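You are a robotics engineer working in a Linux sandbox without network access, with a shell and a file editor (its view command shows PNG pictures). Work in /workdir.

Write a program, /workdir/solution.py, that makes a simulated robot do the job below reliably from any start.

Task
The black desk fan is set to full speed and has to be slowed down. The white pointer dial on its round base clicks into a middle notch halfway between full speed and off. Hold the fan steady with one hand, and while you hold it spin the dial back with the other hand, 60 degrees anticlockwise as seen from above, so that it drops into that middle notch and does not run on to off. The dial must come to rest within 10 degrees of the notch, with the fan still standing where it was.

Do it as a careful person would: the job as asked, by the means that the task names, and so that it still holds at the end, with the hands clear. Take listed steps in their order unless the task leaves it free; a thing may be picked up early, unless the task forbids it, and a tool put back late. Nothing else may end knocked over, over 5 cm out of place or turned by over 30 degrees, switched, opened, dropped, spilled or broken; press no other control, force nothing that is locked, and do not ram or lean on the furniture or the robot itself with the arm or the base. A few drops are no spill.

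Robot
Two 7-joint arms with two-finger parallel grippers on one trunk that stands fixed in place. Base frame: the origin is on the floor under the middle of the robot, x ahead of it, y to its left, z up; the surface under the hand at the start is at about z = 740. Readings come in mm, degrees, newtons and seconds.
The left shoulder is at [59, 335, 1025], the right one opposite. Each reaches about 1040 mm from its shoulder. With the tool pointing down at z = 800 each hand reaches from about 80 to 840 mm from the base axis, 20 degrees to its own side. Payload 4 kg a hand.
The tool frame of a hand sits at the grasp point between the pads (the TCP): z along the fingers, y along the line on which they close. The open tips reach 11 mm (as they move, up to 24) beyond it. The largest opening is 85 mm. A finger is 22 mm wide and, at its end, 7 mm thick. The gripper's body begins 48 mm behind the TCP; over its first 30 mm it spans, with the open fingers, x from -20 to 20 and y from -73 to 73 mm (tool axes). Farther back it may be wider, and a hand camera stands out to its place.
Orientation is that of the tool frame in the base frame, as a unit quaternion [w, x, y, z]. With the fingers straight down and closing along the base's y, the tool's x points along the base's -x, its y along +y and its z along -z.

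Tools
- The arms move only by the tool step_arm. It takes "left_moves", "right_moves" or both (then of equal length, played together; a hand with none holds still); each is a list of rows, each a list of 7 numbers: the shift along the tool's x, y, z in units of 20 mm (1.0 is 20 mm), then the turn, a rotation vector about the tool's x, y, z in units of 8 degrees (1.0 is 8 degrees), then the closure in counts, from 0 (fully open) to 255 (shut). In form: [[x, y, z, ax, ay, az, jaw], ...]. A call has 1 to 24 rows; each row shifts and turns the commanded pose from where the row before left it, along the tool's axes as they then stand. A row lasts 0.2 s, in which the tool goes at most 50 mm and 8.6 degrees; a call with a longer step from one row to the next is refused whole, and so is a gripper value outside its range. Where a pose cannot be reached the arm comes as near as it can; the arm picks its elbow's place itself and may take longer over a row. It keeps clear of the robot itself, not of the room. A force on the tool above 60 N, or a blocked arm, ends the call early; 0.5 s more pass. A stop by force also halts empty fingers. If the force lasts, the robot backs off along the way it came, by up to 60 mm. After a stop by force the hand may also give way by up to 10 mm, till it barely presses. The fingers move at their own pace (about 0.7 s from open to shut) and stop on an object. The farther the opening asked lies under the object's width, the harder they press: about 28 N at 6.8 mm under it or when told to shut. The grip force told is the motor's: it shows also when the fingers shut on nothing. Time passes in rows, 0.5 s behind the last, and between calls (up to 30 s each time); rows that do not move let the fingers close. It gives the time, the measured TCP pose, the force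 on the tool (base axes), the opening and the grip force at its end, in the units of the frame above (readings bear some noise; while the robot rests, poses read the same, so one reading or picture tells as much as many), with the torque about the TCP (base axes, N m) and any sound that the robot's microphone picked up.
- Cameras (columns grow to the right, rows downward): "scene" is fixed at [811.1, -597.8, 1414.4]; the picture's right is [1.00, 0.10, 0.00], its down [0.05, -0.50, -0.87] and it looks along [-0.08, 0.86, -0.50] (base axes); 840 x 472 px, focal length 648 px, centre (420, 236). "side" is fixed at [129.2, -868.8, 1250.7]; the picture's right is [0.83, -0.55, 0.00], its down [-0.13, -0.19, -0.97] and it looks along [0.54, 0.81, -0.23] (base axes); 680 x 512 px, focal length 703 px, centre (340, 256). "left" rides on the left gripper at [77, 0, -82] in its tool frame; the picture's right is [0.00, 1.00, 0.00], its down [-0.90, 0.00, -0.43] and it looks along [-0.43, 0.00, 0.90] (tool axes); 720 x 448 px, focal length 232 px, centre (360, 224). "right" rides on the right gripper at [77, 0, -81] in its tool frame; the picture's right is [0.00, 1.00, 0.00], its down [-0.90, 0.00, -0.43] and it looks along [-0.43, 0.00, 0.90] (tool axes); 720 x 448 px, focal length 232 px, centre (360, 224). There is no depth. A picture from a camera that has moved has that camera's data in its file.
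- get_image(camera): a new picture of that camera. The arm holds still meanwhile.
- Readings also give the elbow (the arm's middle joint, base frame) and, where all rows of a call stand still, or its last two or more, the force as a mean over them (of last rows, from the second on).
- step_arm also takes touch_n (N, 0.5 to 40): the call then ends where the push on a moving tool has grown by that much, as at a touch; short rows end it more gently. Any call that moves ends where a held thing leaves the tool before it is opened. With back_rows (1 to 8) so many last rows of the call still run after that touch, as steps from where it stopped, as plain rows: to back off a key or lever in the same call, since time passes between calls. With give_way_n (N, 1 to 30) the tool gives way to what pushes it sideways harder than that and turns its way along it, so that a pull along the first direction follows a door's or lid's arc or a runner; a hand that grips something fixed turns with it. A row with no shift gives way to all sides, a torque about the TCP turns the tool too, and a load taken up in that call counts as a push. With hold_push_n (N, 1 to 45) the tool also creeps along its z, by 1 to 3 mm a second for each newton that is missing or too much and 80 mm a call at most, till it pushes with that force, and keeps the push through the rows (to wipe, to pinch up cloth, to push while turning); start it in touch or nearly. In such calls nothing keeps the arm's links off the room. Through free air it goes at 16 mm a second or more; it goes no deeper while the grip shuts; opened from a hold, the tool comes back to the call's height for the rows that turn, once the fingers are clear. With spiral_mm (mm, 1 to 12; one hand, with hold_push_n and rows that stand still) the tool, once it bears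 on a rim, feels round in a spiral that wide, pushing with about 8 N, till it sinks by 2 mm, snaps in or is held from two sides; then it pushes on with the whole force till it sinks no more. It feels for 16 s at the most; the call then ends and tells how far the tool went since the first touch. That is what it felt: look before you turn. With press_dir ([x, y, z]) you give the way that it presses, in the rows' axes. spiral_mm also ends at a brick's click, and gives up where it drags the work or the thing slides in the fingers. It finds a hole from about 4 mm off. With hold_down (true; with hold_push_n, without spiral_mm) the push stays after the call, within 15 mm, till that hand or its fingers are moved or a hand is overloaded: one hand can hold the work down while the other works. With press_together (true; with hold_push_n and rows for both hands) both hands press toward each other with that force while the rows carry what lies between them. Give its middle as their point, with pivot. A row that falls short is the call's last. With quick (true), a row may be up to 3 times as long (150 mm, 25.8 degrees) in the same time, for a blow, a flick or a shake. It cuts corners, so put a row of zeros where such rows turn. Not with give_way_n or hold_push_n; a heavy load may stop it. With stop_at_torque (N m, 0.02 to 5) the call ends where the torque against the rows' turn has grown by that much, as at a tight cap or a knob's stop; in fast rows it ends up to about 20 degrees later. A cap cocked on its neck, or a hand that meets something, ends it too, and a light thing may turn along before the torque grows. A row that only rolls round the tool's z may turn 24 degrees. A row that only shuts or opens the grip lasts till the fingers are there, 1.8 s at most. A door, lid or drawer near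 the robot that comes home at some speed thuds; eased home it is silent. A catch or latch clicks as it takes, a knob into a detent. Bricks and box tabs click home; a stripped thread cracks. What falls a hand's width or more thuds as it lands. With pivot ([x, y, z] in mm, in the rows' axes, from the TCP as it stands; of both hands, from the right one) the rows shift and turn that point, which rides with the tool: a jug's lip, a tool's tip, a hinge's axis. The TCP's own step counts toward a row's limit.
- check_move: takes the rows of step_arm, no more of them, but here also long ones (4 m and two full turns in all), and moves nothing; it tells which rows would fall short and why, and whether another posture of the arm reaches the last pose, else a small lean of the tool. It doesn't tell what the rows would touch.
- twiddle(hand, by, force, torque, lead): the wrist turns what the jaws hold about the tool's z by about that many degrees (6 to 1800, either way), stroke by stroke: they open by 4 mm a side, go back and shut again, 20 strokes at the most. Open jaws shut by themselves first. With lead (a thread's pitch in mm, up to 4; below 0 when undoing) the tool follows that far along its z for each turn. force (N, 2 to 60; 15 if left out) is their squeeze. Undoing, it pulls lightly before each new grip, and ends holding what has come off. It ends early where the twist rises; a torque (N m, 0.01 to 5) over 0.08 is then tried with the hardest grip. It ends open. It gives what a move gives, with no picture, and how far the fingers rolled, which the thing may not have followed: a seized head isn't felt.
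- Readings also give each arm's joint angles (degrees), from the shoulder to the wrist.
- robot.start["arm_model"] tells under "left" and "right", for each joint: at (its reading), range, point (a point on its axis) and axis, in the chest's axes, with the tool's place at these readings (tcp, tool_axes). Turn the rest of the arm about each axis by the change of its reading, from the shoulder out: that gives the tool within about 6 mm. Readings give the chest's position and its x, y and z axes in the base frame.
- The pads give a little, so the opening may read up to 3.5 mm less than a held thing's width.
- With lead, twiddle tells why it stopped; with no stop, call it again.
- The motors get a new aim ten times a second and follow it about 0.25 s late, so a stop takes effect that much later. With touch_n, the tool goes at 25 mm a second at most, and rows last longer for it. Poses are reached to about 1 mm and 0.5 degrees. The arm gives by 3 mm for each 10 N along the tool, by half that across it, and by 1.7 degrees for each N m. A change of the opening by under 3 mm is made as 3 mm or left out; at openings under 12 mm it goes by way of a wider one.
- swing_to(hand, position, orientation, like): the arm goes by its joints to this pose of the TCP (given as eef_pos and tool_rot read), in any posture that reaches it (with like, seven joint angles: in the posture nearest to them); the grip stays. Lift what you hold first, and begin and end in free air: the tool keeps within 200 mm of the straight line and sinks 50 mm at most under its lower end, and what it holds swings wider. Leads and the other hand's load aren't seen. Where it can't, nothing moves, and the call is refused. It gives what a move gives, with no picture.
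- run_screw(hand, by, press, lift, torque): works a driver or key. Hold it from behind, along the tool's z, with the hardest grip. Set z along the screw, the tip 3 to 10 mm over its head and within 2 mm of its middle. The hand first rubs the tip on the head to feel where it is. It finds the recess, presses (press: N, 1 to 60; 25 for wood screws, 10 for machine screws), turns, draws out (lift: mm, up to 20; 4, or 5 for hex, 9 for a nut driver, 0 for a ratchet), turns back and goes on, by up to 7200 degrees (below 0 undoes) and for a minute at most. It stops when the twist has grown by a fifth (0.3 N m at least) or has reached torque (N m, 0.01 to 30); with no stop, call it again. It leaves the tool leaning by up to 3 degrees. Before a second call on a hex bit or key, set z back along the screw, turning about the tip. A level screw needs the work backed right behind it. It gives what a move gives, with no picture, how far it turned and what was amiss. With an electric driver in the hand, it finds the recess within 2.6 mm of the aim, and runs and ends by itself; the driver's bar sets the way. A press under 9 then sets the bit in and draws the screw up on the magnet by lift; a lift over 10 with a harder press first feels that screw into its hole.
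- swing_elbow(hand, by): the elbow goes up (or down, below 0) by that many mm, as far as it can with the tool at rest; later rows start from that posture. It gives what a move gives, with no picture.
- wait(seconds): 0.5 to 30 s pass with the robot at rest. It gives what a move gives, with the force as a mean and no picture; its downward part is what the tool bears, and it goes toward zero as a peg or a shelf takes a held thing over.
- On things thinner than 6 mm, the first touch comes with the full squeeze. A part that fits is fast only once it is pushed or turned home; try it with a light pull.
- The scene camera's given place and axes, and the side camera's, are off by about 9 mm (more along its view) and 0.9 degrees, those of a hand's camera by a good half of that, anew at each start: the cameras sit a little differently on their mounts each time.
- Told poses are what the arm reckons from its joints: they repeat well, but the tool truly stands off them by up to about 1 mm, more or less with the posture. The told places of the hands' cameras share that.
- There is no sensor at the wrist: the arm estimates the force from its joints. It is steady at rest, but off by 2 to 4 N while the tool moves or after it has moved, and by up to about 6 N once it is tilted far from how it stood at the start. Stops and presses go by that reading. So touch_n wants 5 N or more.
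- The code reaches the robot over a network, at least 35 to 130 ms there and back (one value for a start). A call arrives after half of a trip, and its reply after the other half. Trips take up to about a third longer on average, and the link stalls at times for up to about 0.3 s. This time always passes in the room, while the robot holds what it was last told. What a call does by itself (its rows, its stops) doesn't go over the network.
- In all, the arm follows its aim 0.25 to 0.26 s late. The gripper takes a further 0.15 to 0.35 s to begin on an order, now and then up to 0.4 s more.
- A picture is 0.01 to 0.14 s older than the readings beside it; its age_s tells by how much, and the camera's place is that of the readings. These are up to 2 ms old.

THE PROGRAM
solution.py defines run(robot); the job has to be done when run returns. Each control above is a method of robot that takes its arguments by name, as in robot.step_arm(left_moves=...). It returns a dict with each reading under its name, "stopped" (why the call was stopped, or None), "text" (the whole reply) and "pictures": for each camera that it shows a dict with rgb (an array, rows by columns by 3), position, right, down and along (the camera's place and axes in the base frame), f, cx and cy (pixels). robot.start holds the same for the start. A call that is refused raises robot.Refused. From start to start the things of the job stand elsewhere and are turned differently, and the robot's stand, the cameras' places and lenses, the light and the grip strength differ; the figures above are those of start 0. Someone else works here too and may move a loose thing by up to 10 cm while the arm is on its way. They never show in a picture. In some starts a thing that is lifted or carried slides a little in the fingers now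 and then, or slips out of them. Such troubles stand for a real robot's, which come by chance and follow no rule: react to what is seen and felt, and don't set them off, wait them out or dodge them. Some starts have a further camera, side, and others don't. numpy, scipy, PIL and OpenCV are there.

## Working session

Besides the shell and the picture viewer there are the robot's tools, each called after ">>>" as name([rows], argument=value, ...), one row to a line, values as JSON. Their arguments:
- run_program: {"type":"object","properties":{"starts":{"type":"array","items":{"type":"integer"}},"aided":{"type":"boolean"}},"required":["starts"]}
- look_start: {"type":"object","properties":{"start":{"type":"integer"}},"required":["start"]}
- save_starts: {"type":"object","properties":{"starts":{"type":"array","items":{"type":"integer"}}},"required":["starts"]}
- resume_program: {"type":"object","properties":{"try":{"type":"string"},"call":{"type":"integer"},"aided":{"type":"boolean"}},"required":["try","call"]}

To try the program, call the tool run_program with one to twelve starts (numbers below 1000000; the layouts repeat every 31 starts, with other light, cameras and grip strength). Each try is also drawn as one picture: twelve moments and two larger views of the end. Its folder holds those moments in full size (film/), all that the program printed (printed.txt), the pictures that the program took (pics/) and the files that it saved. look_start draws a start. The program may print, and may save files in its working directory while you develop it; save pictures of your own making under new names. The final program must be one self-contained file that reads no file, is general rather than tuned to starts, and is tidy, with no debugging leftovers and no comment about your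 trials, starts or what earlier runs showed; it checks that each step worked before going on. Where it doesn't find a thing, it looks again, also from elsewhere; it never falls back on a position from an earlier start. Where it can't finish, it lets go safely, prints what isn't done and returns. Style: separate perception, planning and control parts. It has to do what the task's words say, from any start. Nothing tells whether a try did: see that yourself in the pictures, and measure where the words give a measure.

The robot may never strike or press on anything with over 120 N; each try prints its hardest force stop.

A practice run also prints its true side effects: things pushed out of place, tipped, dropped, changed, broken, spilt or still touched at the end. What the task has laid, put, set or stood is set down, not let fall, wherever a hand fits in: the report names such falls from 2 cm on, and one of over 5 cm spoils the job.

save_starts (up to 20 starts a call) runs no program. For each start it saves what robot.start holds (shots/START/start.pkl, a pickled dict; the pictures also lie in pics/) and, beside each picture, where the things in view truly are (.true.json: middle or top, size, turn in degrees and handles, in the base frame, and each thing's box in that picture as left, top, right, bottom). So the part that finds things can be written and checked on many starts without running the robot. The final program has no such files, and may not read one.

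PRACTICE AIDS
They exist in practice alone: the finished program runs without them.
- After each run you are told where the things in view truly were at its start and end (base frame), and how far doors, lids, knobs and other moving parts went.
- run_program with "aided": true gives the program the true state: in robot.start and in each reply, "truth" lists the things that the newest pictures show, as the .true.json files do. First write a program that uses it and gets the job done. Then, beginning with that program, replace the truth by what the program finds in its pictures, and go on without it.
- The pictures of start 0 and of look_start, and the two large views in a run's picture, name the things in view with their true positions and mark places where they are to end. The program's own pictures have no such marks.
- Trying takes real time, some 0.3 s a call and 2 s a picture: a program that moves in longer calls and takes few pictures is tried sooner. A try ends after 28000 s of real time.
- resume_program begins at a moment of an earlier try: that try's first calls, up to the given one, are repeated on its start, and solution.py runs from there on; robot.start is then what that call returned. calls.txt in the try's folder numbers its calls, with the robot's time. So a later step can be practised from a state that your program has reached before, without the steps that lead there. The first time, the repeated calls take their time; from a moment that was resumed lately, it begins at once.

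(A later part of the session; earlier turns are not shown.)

View /workdir/view/s1.png

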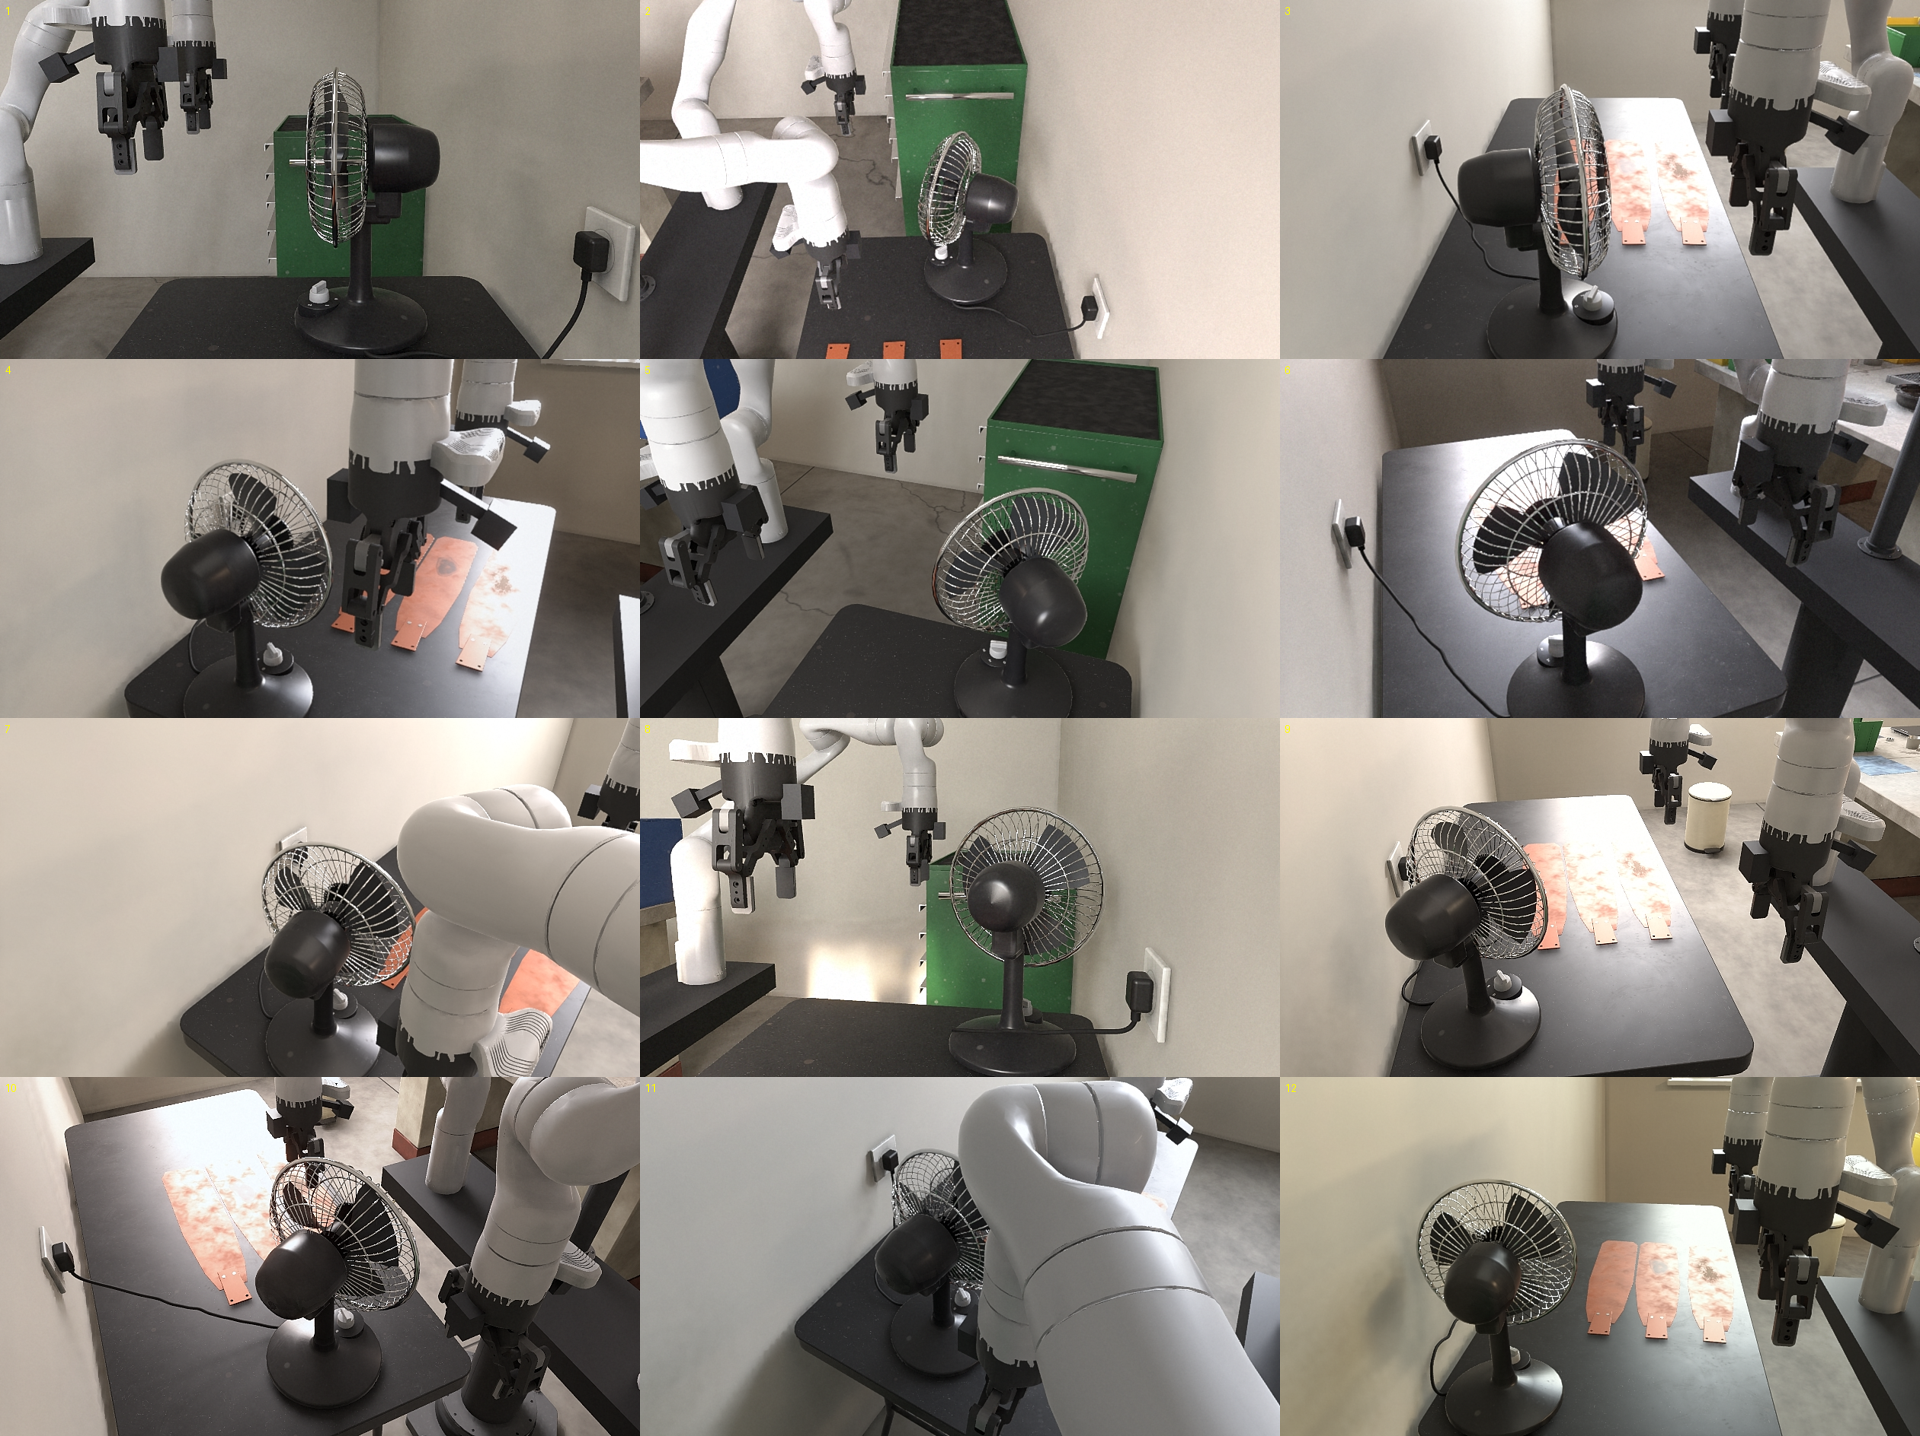

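View /workdir/view/s2.png

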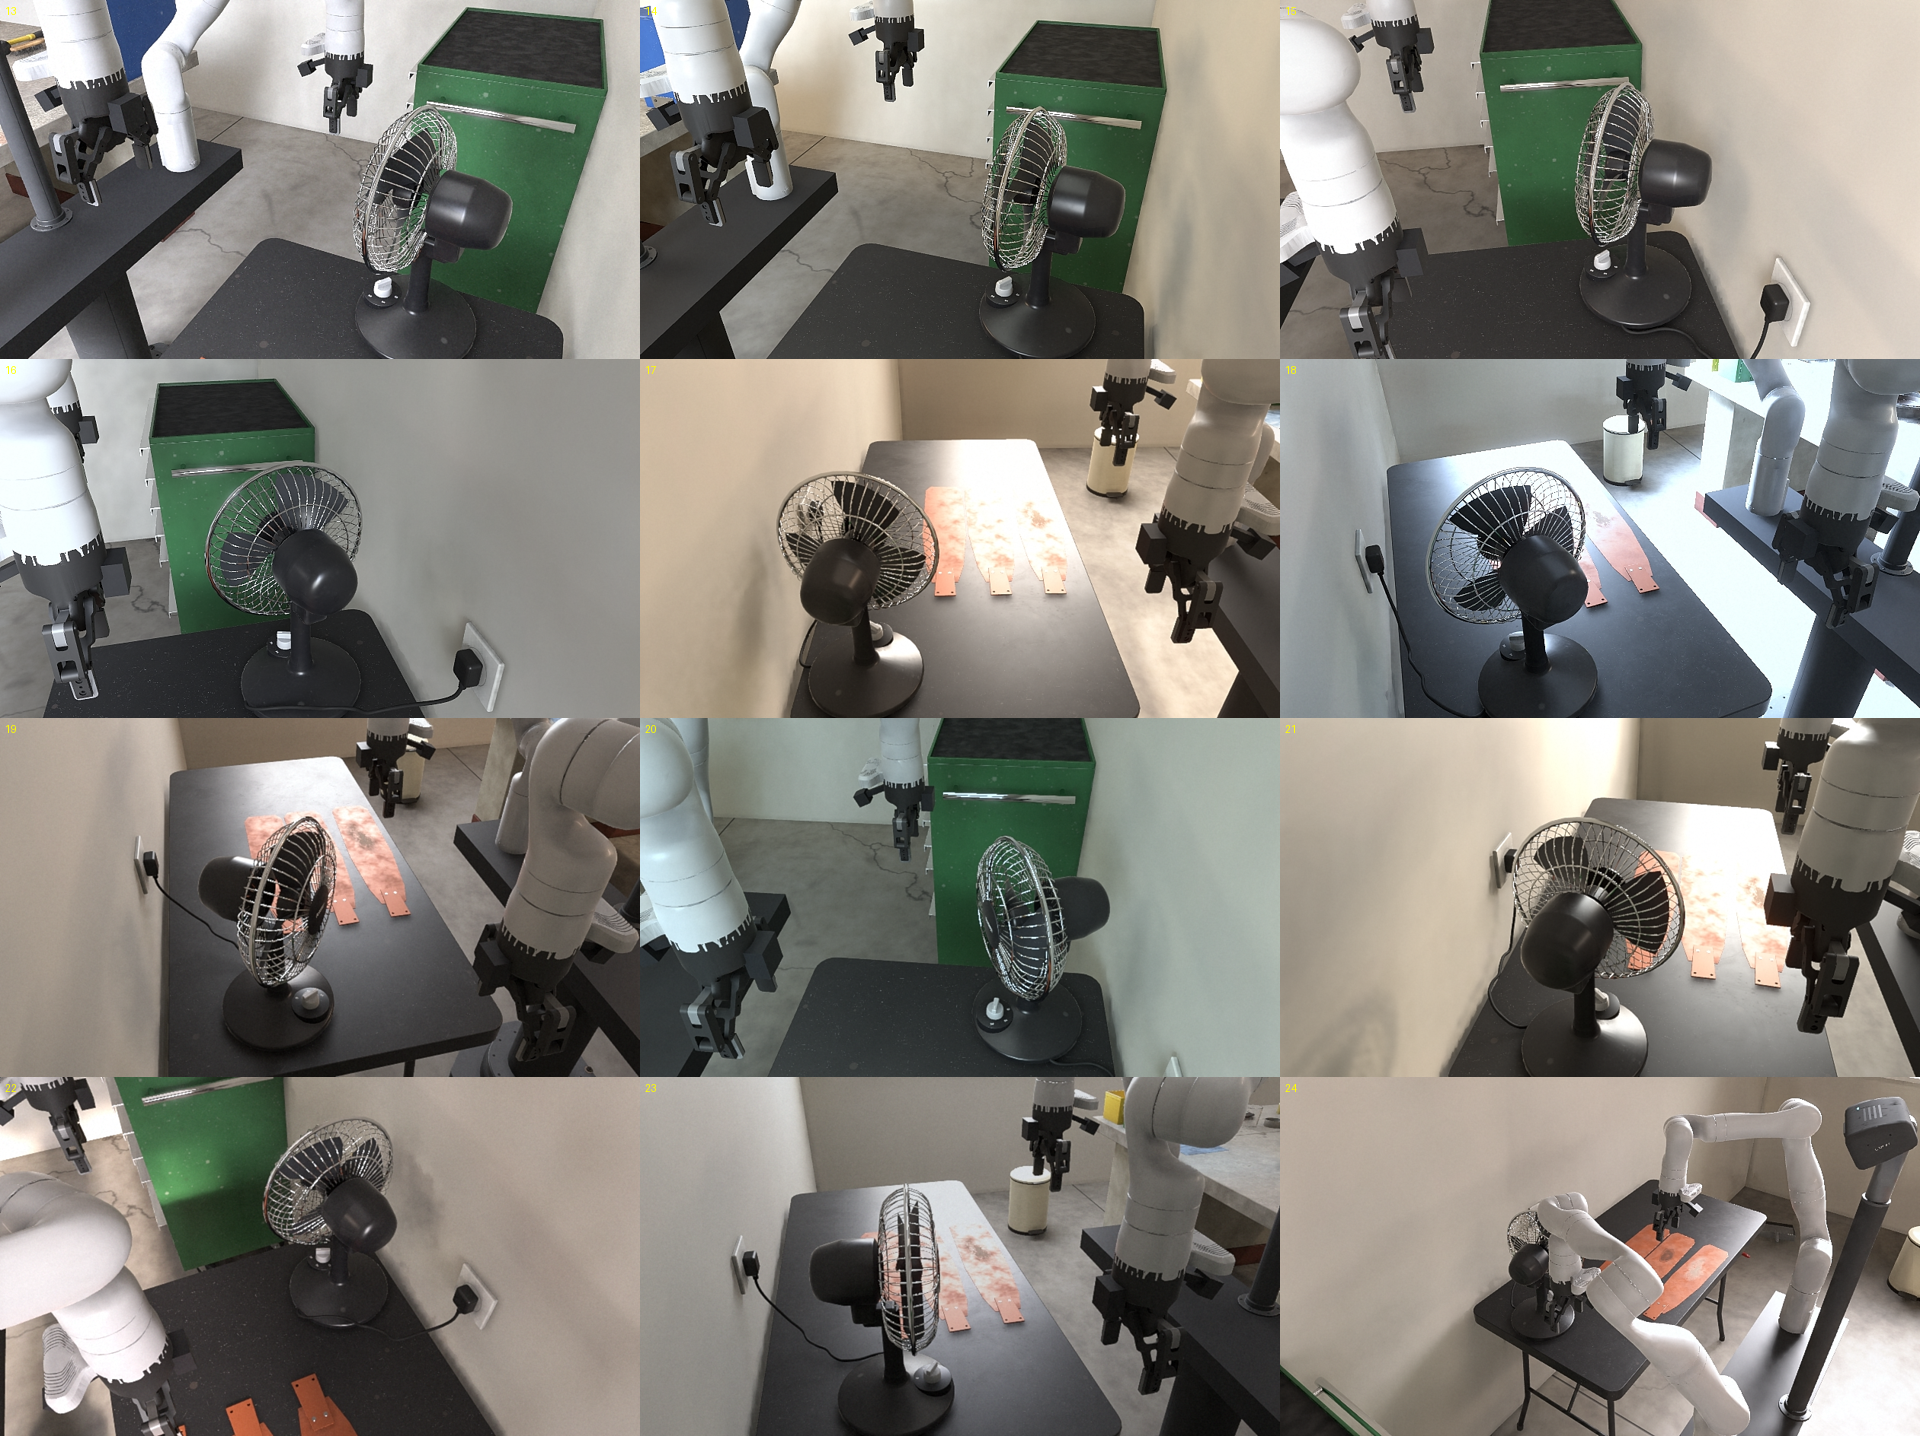

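View /workdir/view/s3.png

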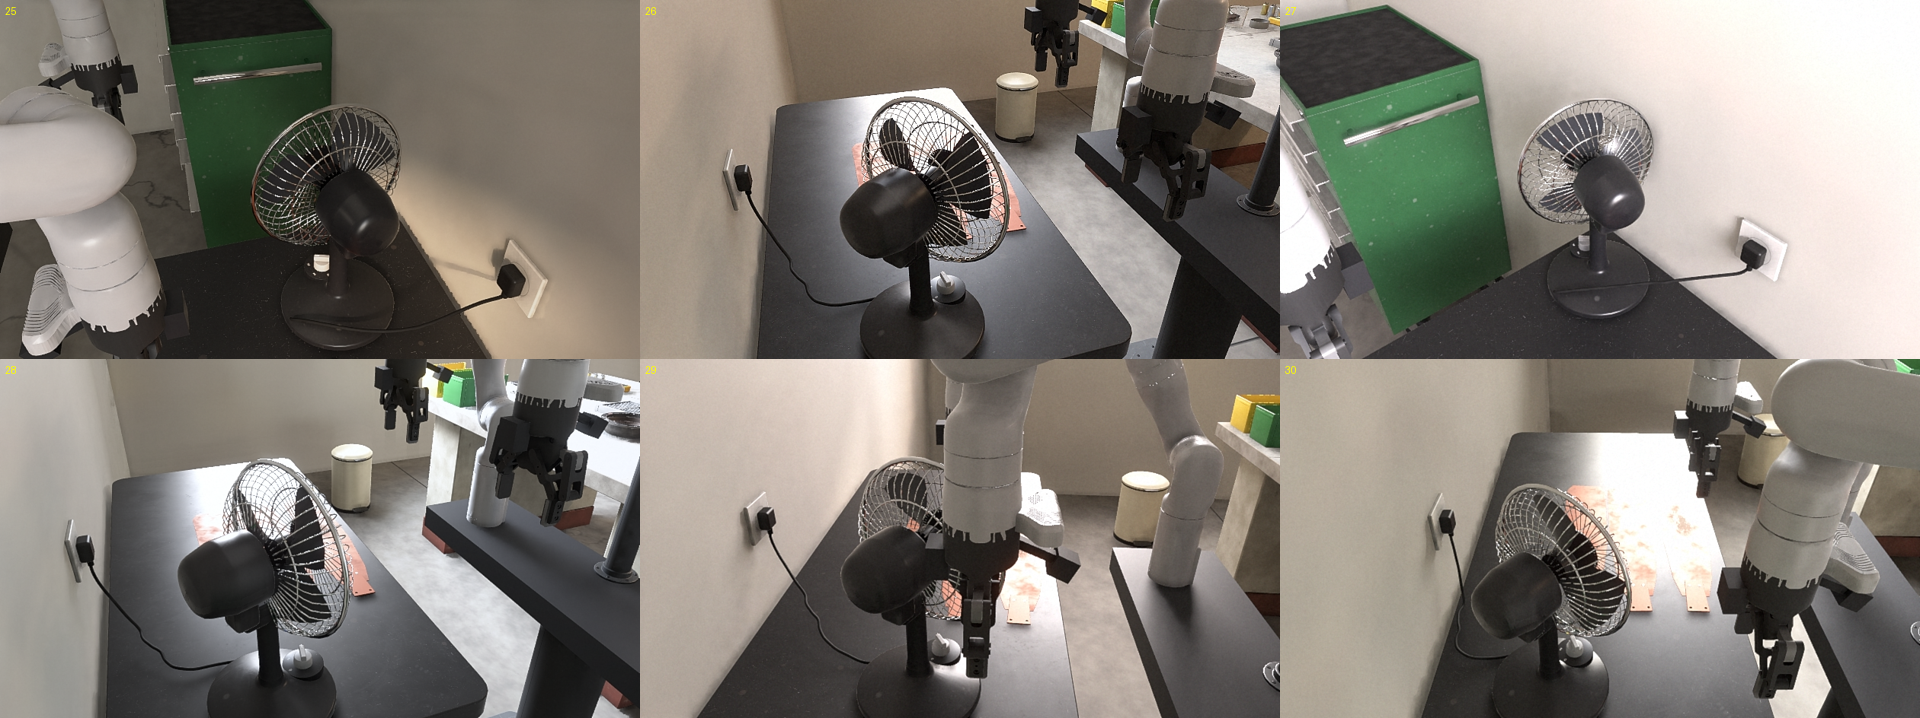

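```bash
cd /workdir; cat > tools_zoom.py <<'E'
import pickle, json, numpy as np, sys
from PIL import Image, ImageDraw
def proj(p,X):
    d=np.asarray(X,float)-p['position']; z=d@p['along']
    return p['cx']+p['f']*(d@p['right'])/z, p['cy']+p['f']*(d@p['down'])/z, z
ims=[]
for a in sys.argv[3:]:
    s,cam=a.split(':')
    d=pickle.load(open(f'shots/{s}/start.pkl','rb')); p=d['pictures'][cam]
    t=json.load(open(f'shots/{s}/pics/000_{cam}.true.json'))
    k=[x for x in t['things'] if 'dial' in x['name']][0]
    u,v,z=proj(p,k['centre']); r=float(sys.argv[2])*p['f']/z
    im=Image.fromarray(p['rgb']).crop((int(u-r),int(v-r),int(u+r),int(v+r))).resize((480,480),Image.LANCZOS)
    im=Image.fromarray((255*(np.asarray(im)/255.)**0.65).astype(np.uint8))
    ImageDraw.Draw(im).text((5,5),a,fill=(255,255,0)); ims.append(im)
n=4
S=Image.new('RGB',(480*n,480*((len(ims)+n-1)//n)))
for i,im in enumerate(ims): S.paste(im,(480*(i%n),480*(i//n)))
S.save(sys.argv[1])
E
python3 tools_zoom.py view/z.png 55 1:scene 3:scene 13:scene 19:scene 20:scene 23:scene 28:scene 5:scene 9:scene 14:scene 10:right 29:right
python3 -c "
import pickle
from PIL import Image
d=pickle.load(open('shots/1/start.pkl','rb'))
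import numpy as np
im=Image.fromarray((255*(d['pictures']['scene']['rgb']/255.)**0.6).astype(np.uint8)); im.resize((im.width*2,im.height*2),Image.LANCZOS).save('view/a.png')
"
```

```text
(no output)
```

View /workdir/view/z.png

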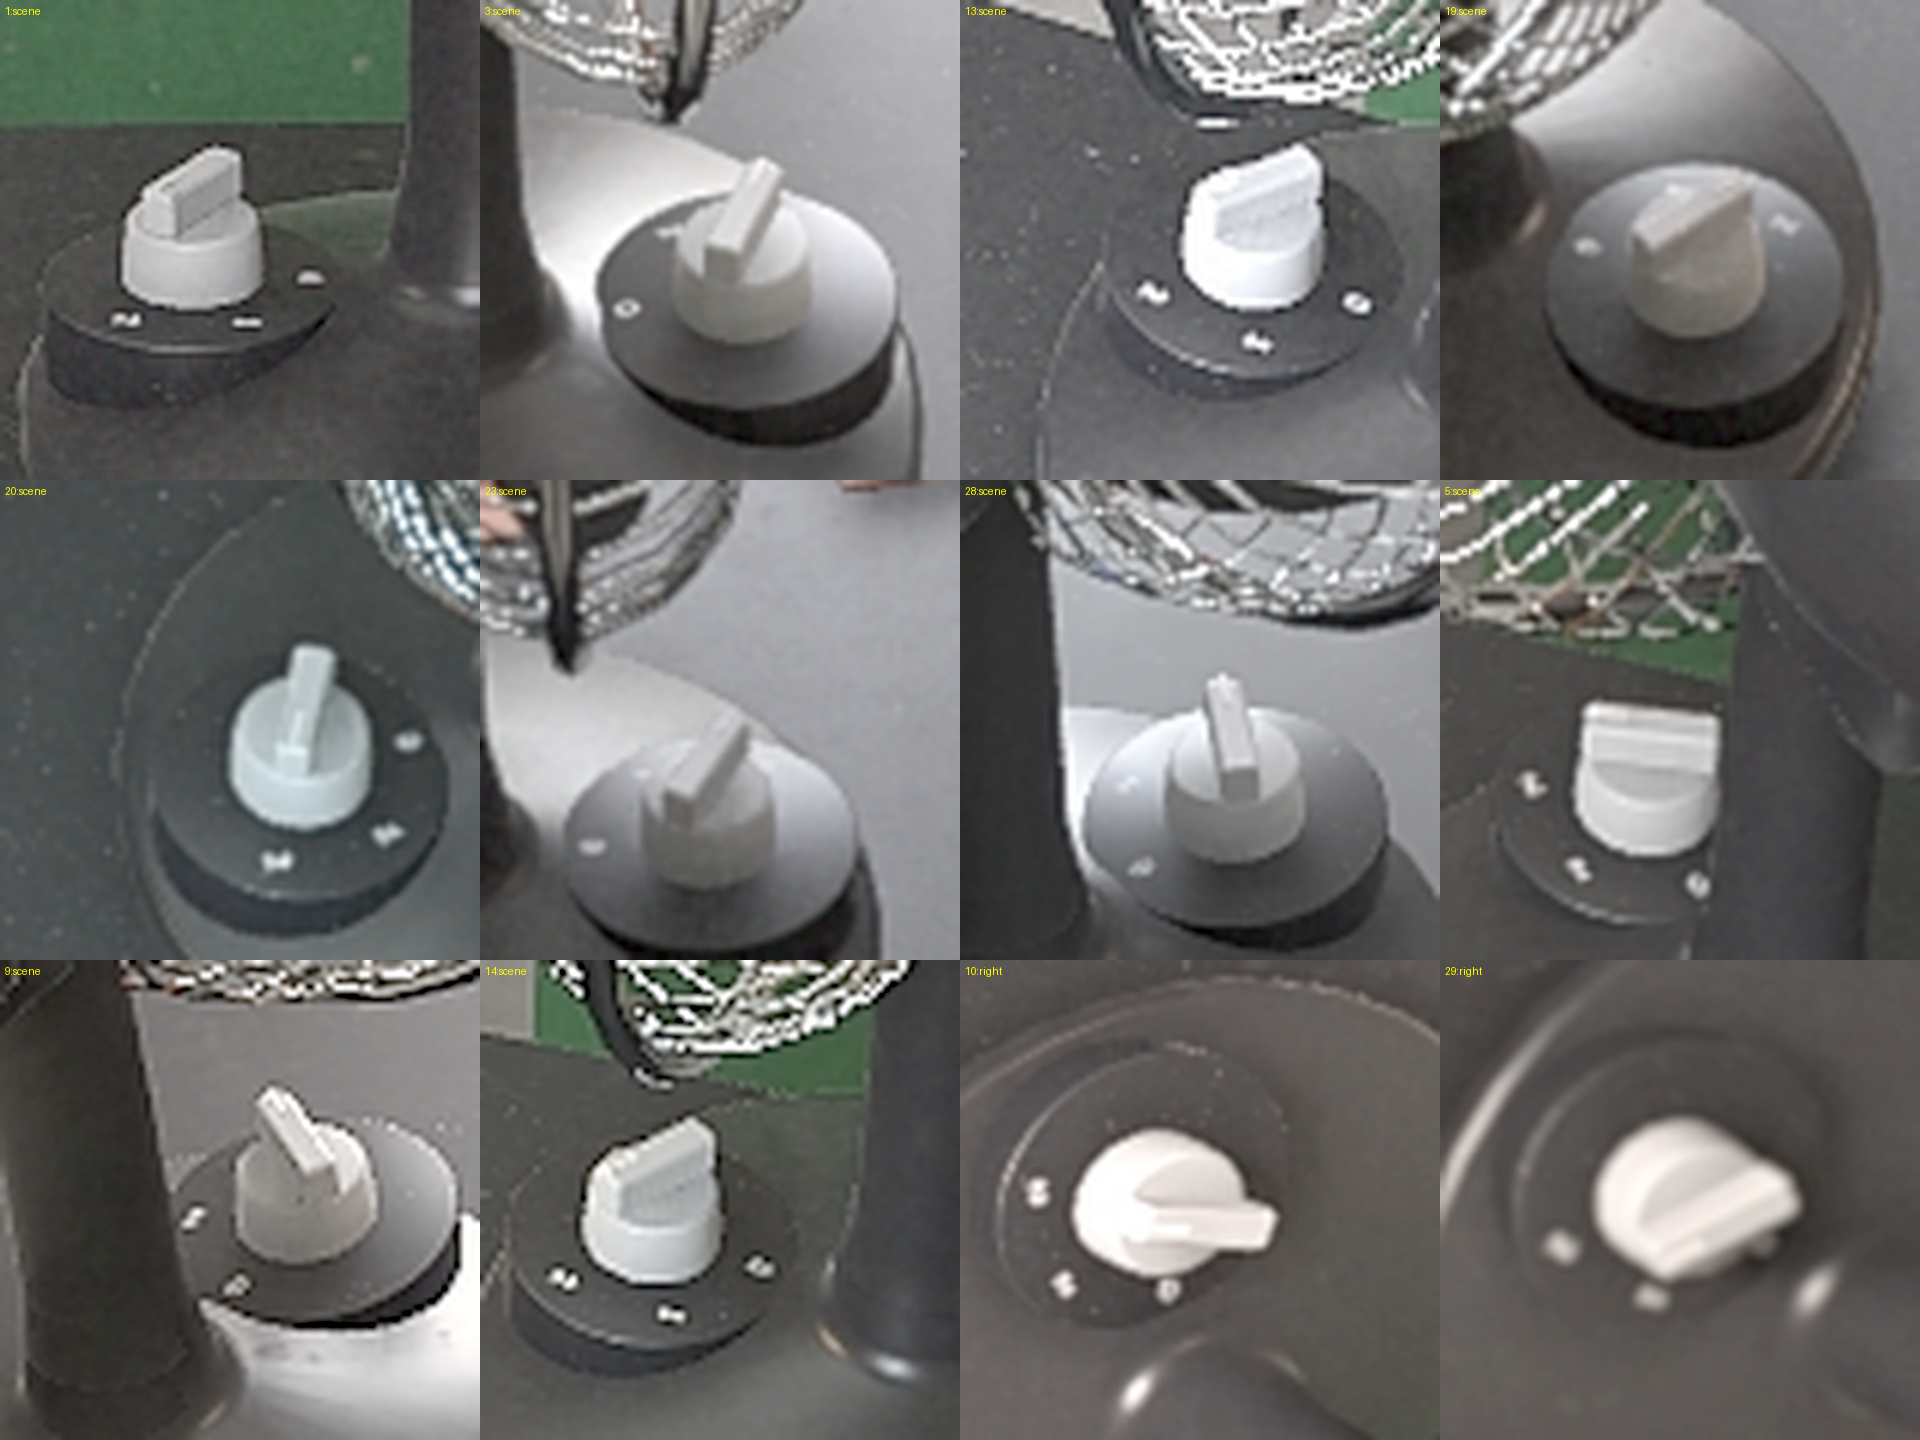

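View /workdir/view/a.png

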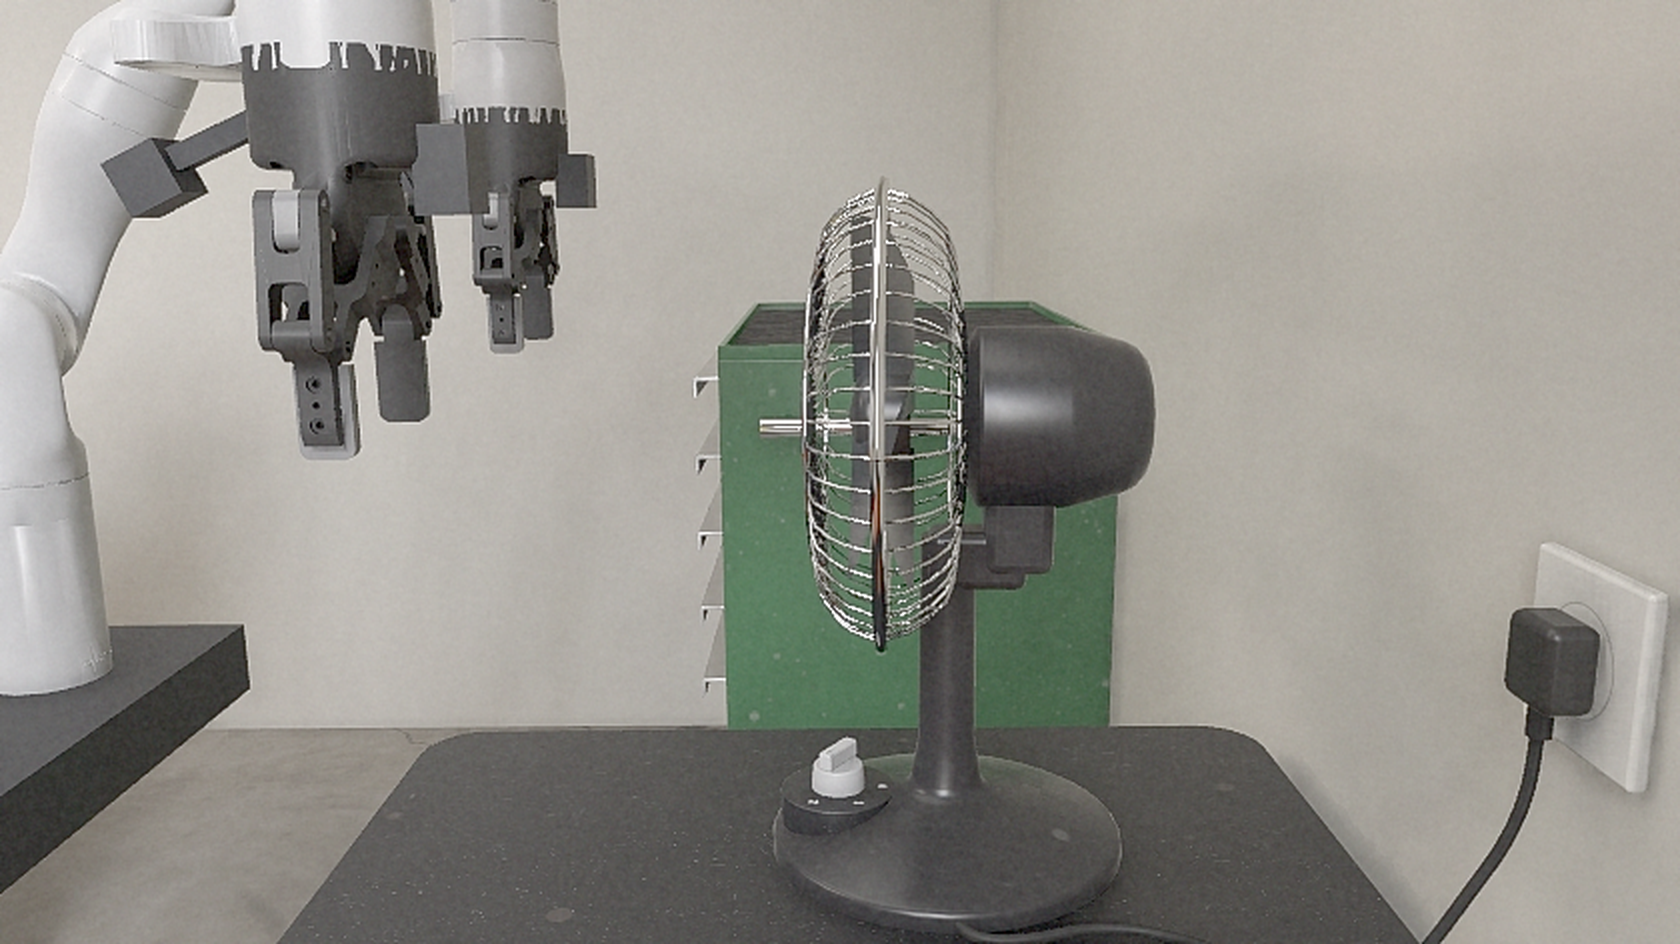

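```bash
cd /workdir; cat > tools_hand.py <<'E'
# orthographic re-sampling of a picture onto a plane of the tool frame
import pickle, json, numpy as np, sys, cv2
from scipy.spatial.transform import Rotation as Ro
def proj(p,X):
    d=np.asarray(X,float)-p['position']; z=d@p['along']
    return p['cx']+p['f']*(d@p['right'])/z, p['cy']+p['f']*(d@p['down'])/z, z
best=[]
for s in range(31):
    d=pickle.load(open(f'shots/{s}/start.pkl','rb'))
    for cam in ('scene','side'):
        p=d['pictures'][cam]
        for h in ('left','right'):
            q=d[h+'_tool_rot']; R=Ro.from_quat([*q[1:],q[0]]).as_matrix(); t=np.array(d[h+'_eef_pos'])
            v=R.T@(p['position']-(t-R[:,2]*110)); n=np.linalg.norm(v); v/=n
            best.append((s,cam,h,v,n/p['f'],R,t,p))
def warp(b,axis):
    s,cam,h,v,n,R,t,p=b
    a,z=np.meshgrid(np.arange(-130,130,1/3),np.arange(-300,40,1/3))
    X=t+a[...,None]*R[:,axis]+z[...,None]*R[:,2]
    u,w,_=proj(p,X)
    im=cv2.remap(p['rgb'],(u-.5).astype('f4'),(w-.5).astype('f4'),cv2.INTER_CUBIC)
    im=(255*(im/255.)**.6).astype('u1')
    for k in range(-120,121,20):
        cv2.line(im,((k+130)*3,0),((k+130)*3,1020),(255,0,0) if k==0 else (0,160,255),1); cv2.putText(im,str(k),((k+130)*3,1010),0,.45,(255,0,0))
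    for k in range(-300,41,20):
        cv2.line(im,(0,(k+300)*3),(780,(k+300)*3),(255,0,0) if k==0 else (0,160,255),1); cv2.putText(im,str(k),(0,(k+300)*3),0,.45,(255,0,0))
    cv2.putText(im,f'{s} {cam} {h} {np.round(v,2)}',(50,20),0,.6,(255,0,255),2)
    return im
A=sorted(best,key=lambda b:-abs(b[3][1]))[:6]
B=sorted(best,key=lambda b:-abs(b[3][0]))[:6]
for b in A+B: print(b[:5])
cv2.imwrite('view/h1.png',np.hstack([warp(b,0) for b in A[:3]])[...,::-1])
cv2.imwrite('view/h2.png',np.hstack([warp(b,1) for b in B[:3]])[...,::-1])
E
python3 tools_hand.py
```

```text
(19, 'side', 'left', array([-0.05211752, -0.99275533, -0.10826178]), np.float64(1.441474191810131))
(8, 'side', 'right', array([0.15214439, 0.98772936, 0.03525342]), np.float64(1.3585319106354907))
(1, 'side', 'right', array([-0.15463097,  0.98763237,  0.02591445]), np.float64(1.312894390818261))
(24, 'side', 'left', array([-0.15704846, -0.98550005,  0.06422952]), np.float64(1.4190529373788934))
(25, 'side', 'right', array([-0.16558376,  0.98346419, -0.07334983]), np.float64(1.4303913730800828))
(7, 'side', 'left', array([ 0.18891674, -0.98190866,  0.01287821]), np.float64(1.3026395680839193))
(29, 'side', 'left', array([ 0.78953214,  0.59514092, -0.14982086]), np.float64(1.8532226542873478))
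(21, 'side', 'left', array([0.74064999, 0.6427039 , 0.1958808 ]), np.float64(0.6771092748682808))
(13, 'scene', 'right', array([-0.73055084, -0.58231644, -0.35665535]), np.float64(1.0019228577282584))
(10, 'side', 'left', array([ 0.71739693,  0.67332723, -0.17880739]), np.float64(0.7871316242602503))
(18, 'scene', 'left', array([-0.67570476,  0.5557081 , -0.4843672 ]), np.float64(0.9857873044953934))
(14, 'scene', 'right', array([-0.67220834, -0.65581698, -0.34356955]), np.float64(0.9503053824704895))
```

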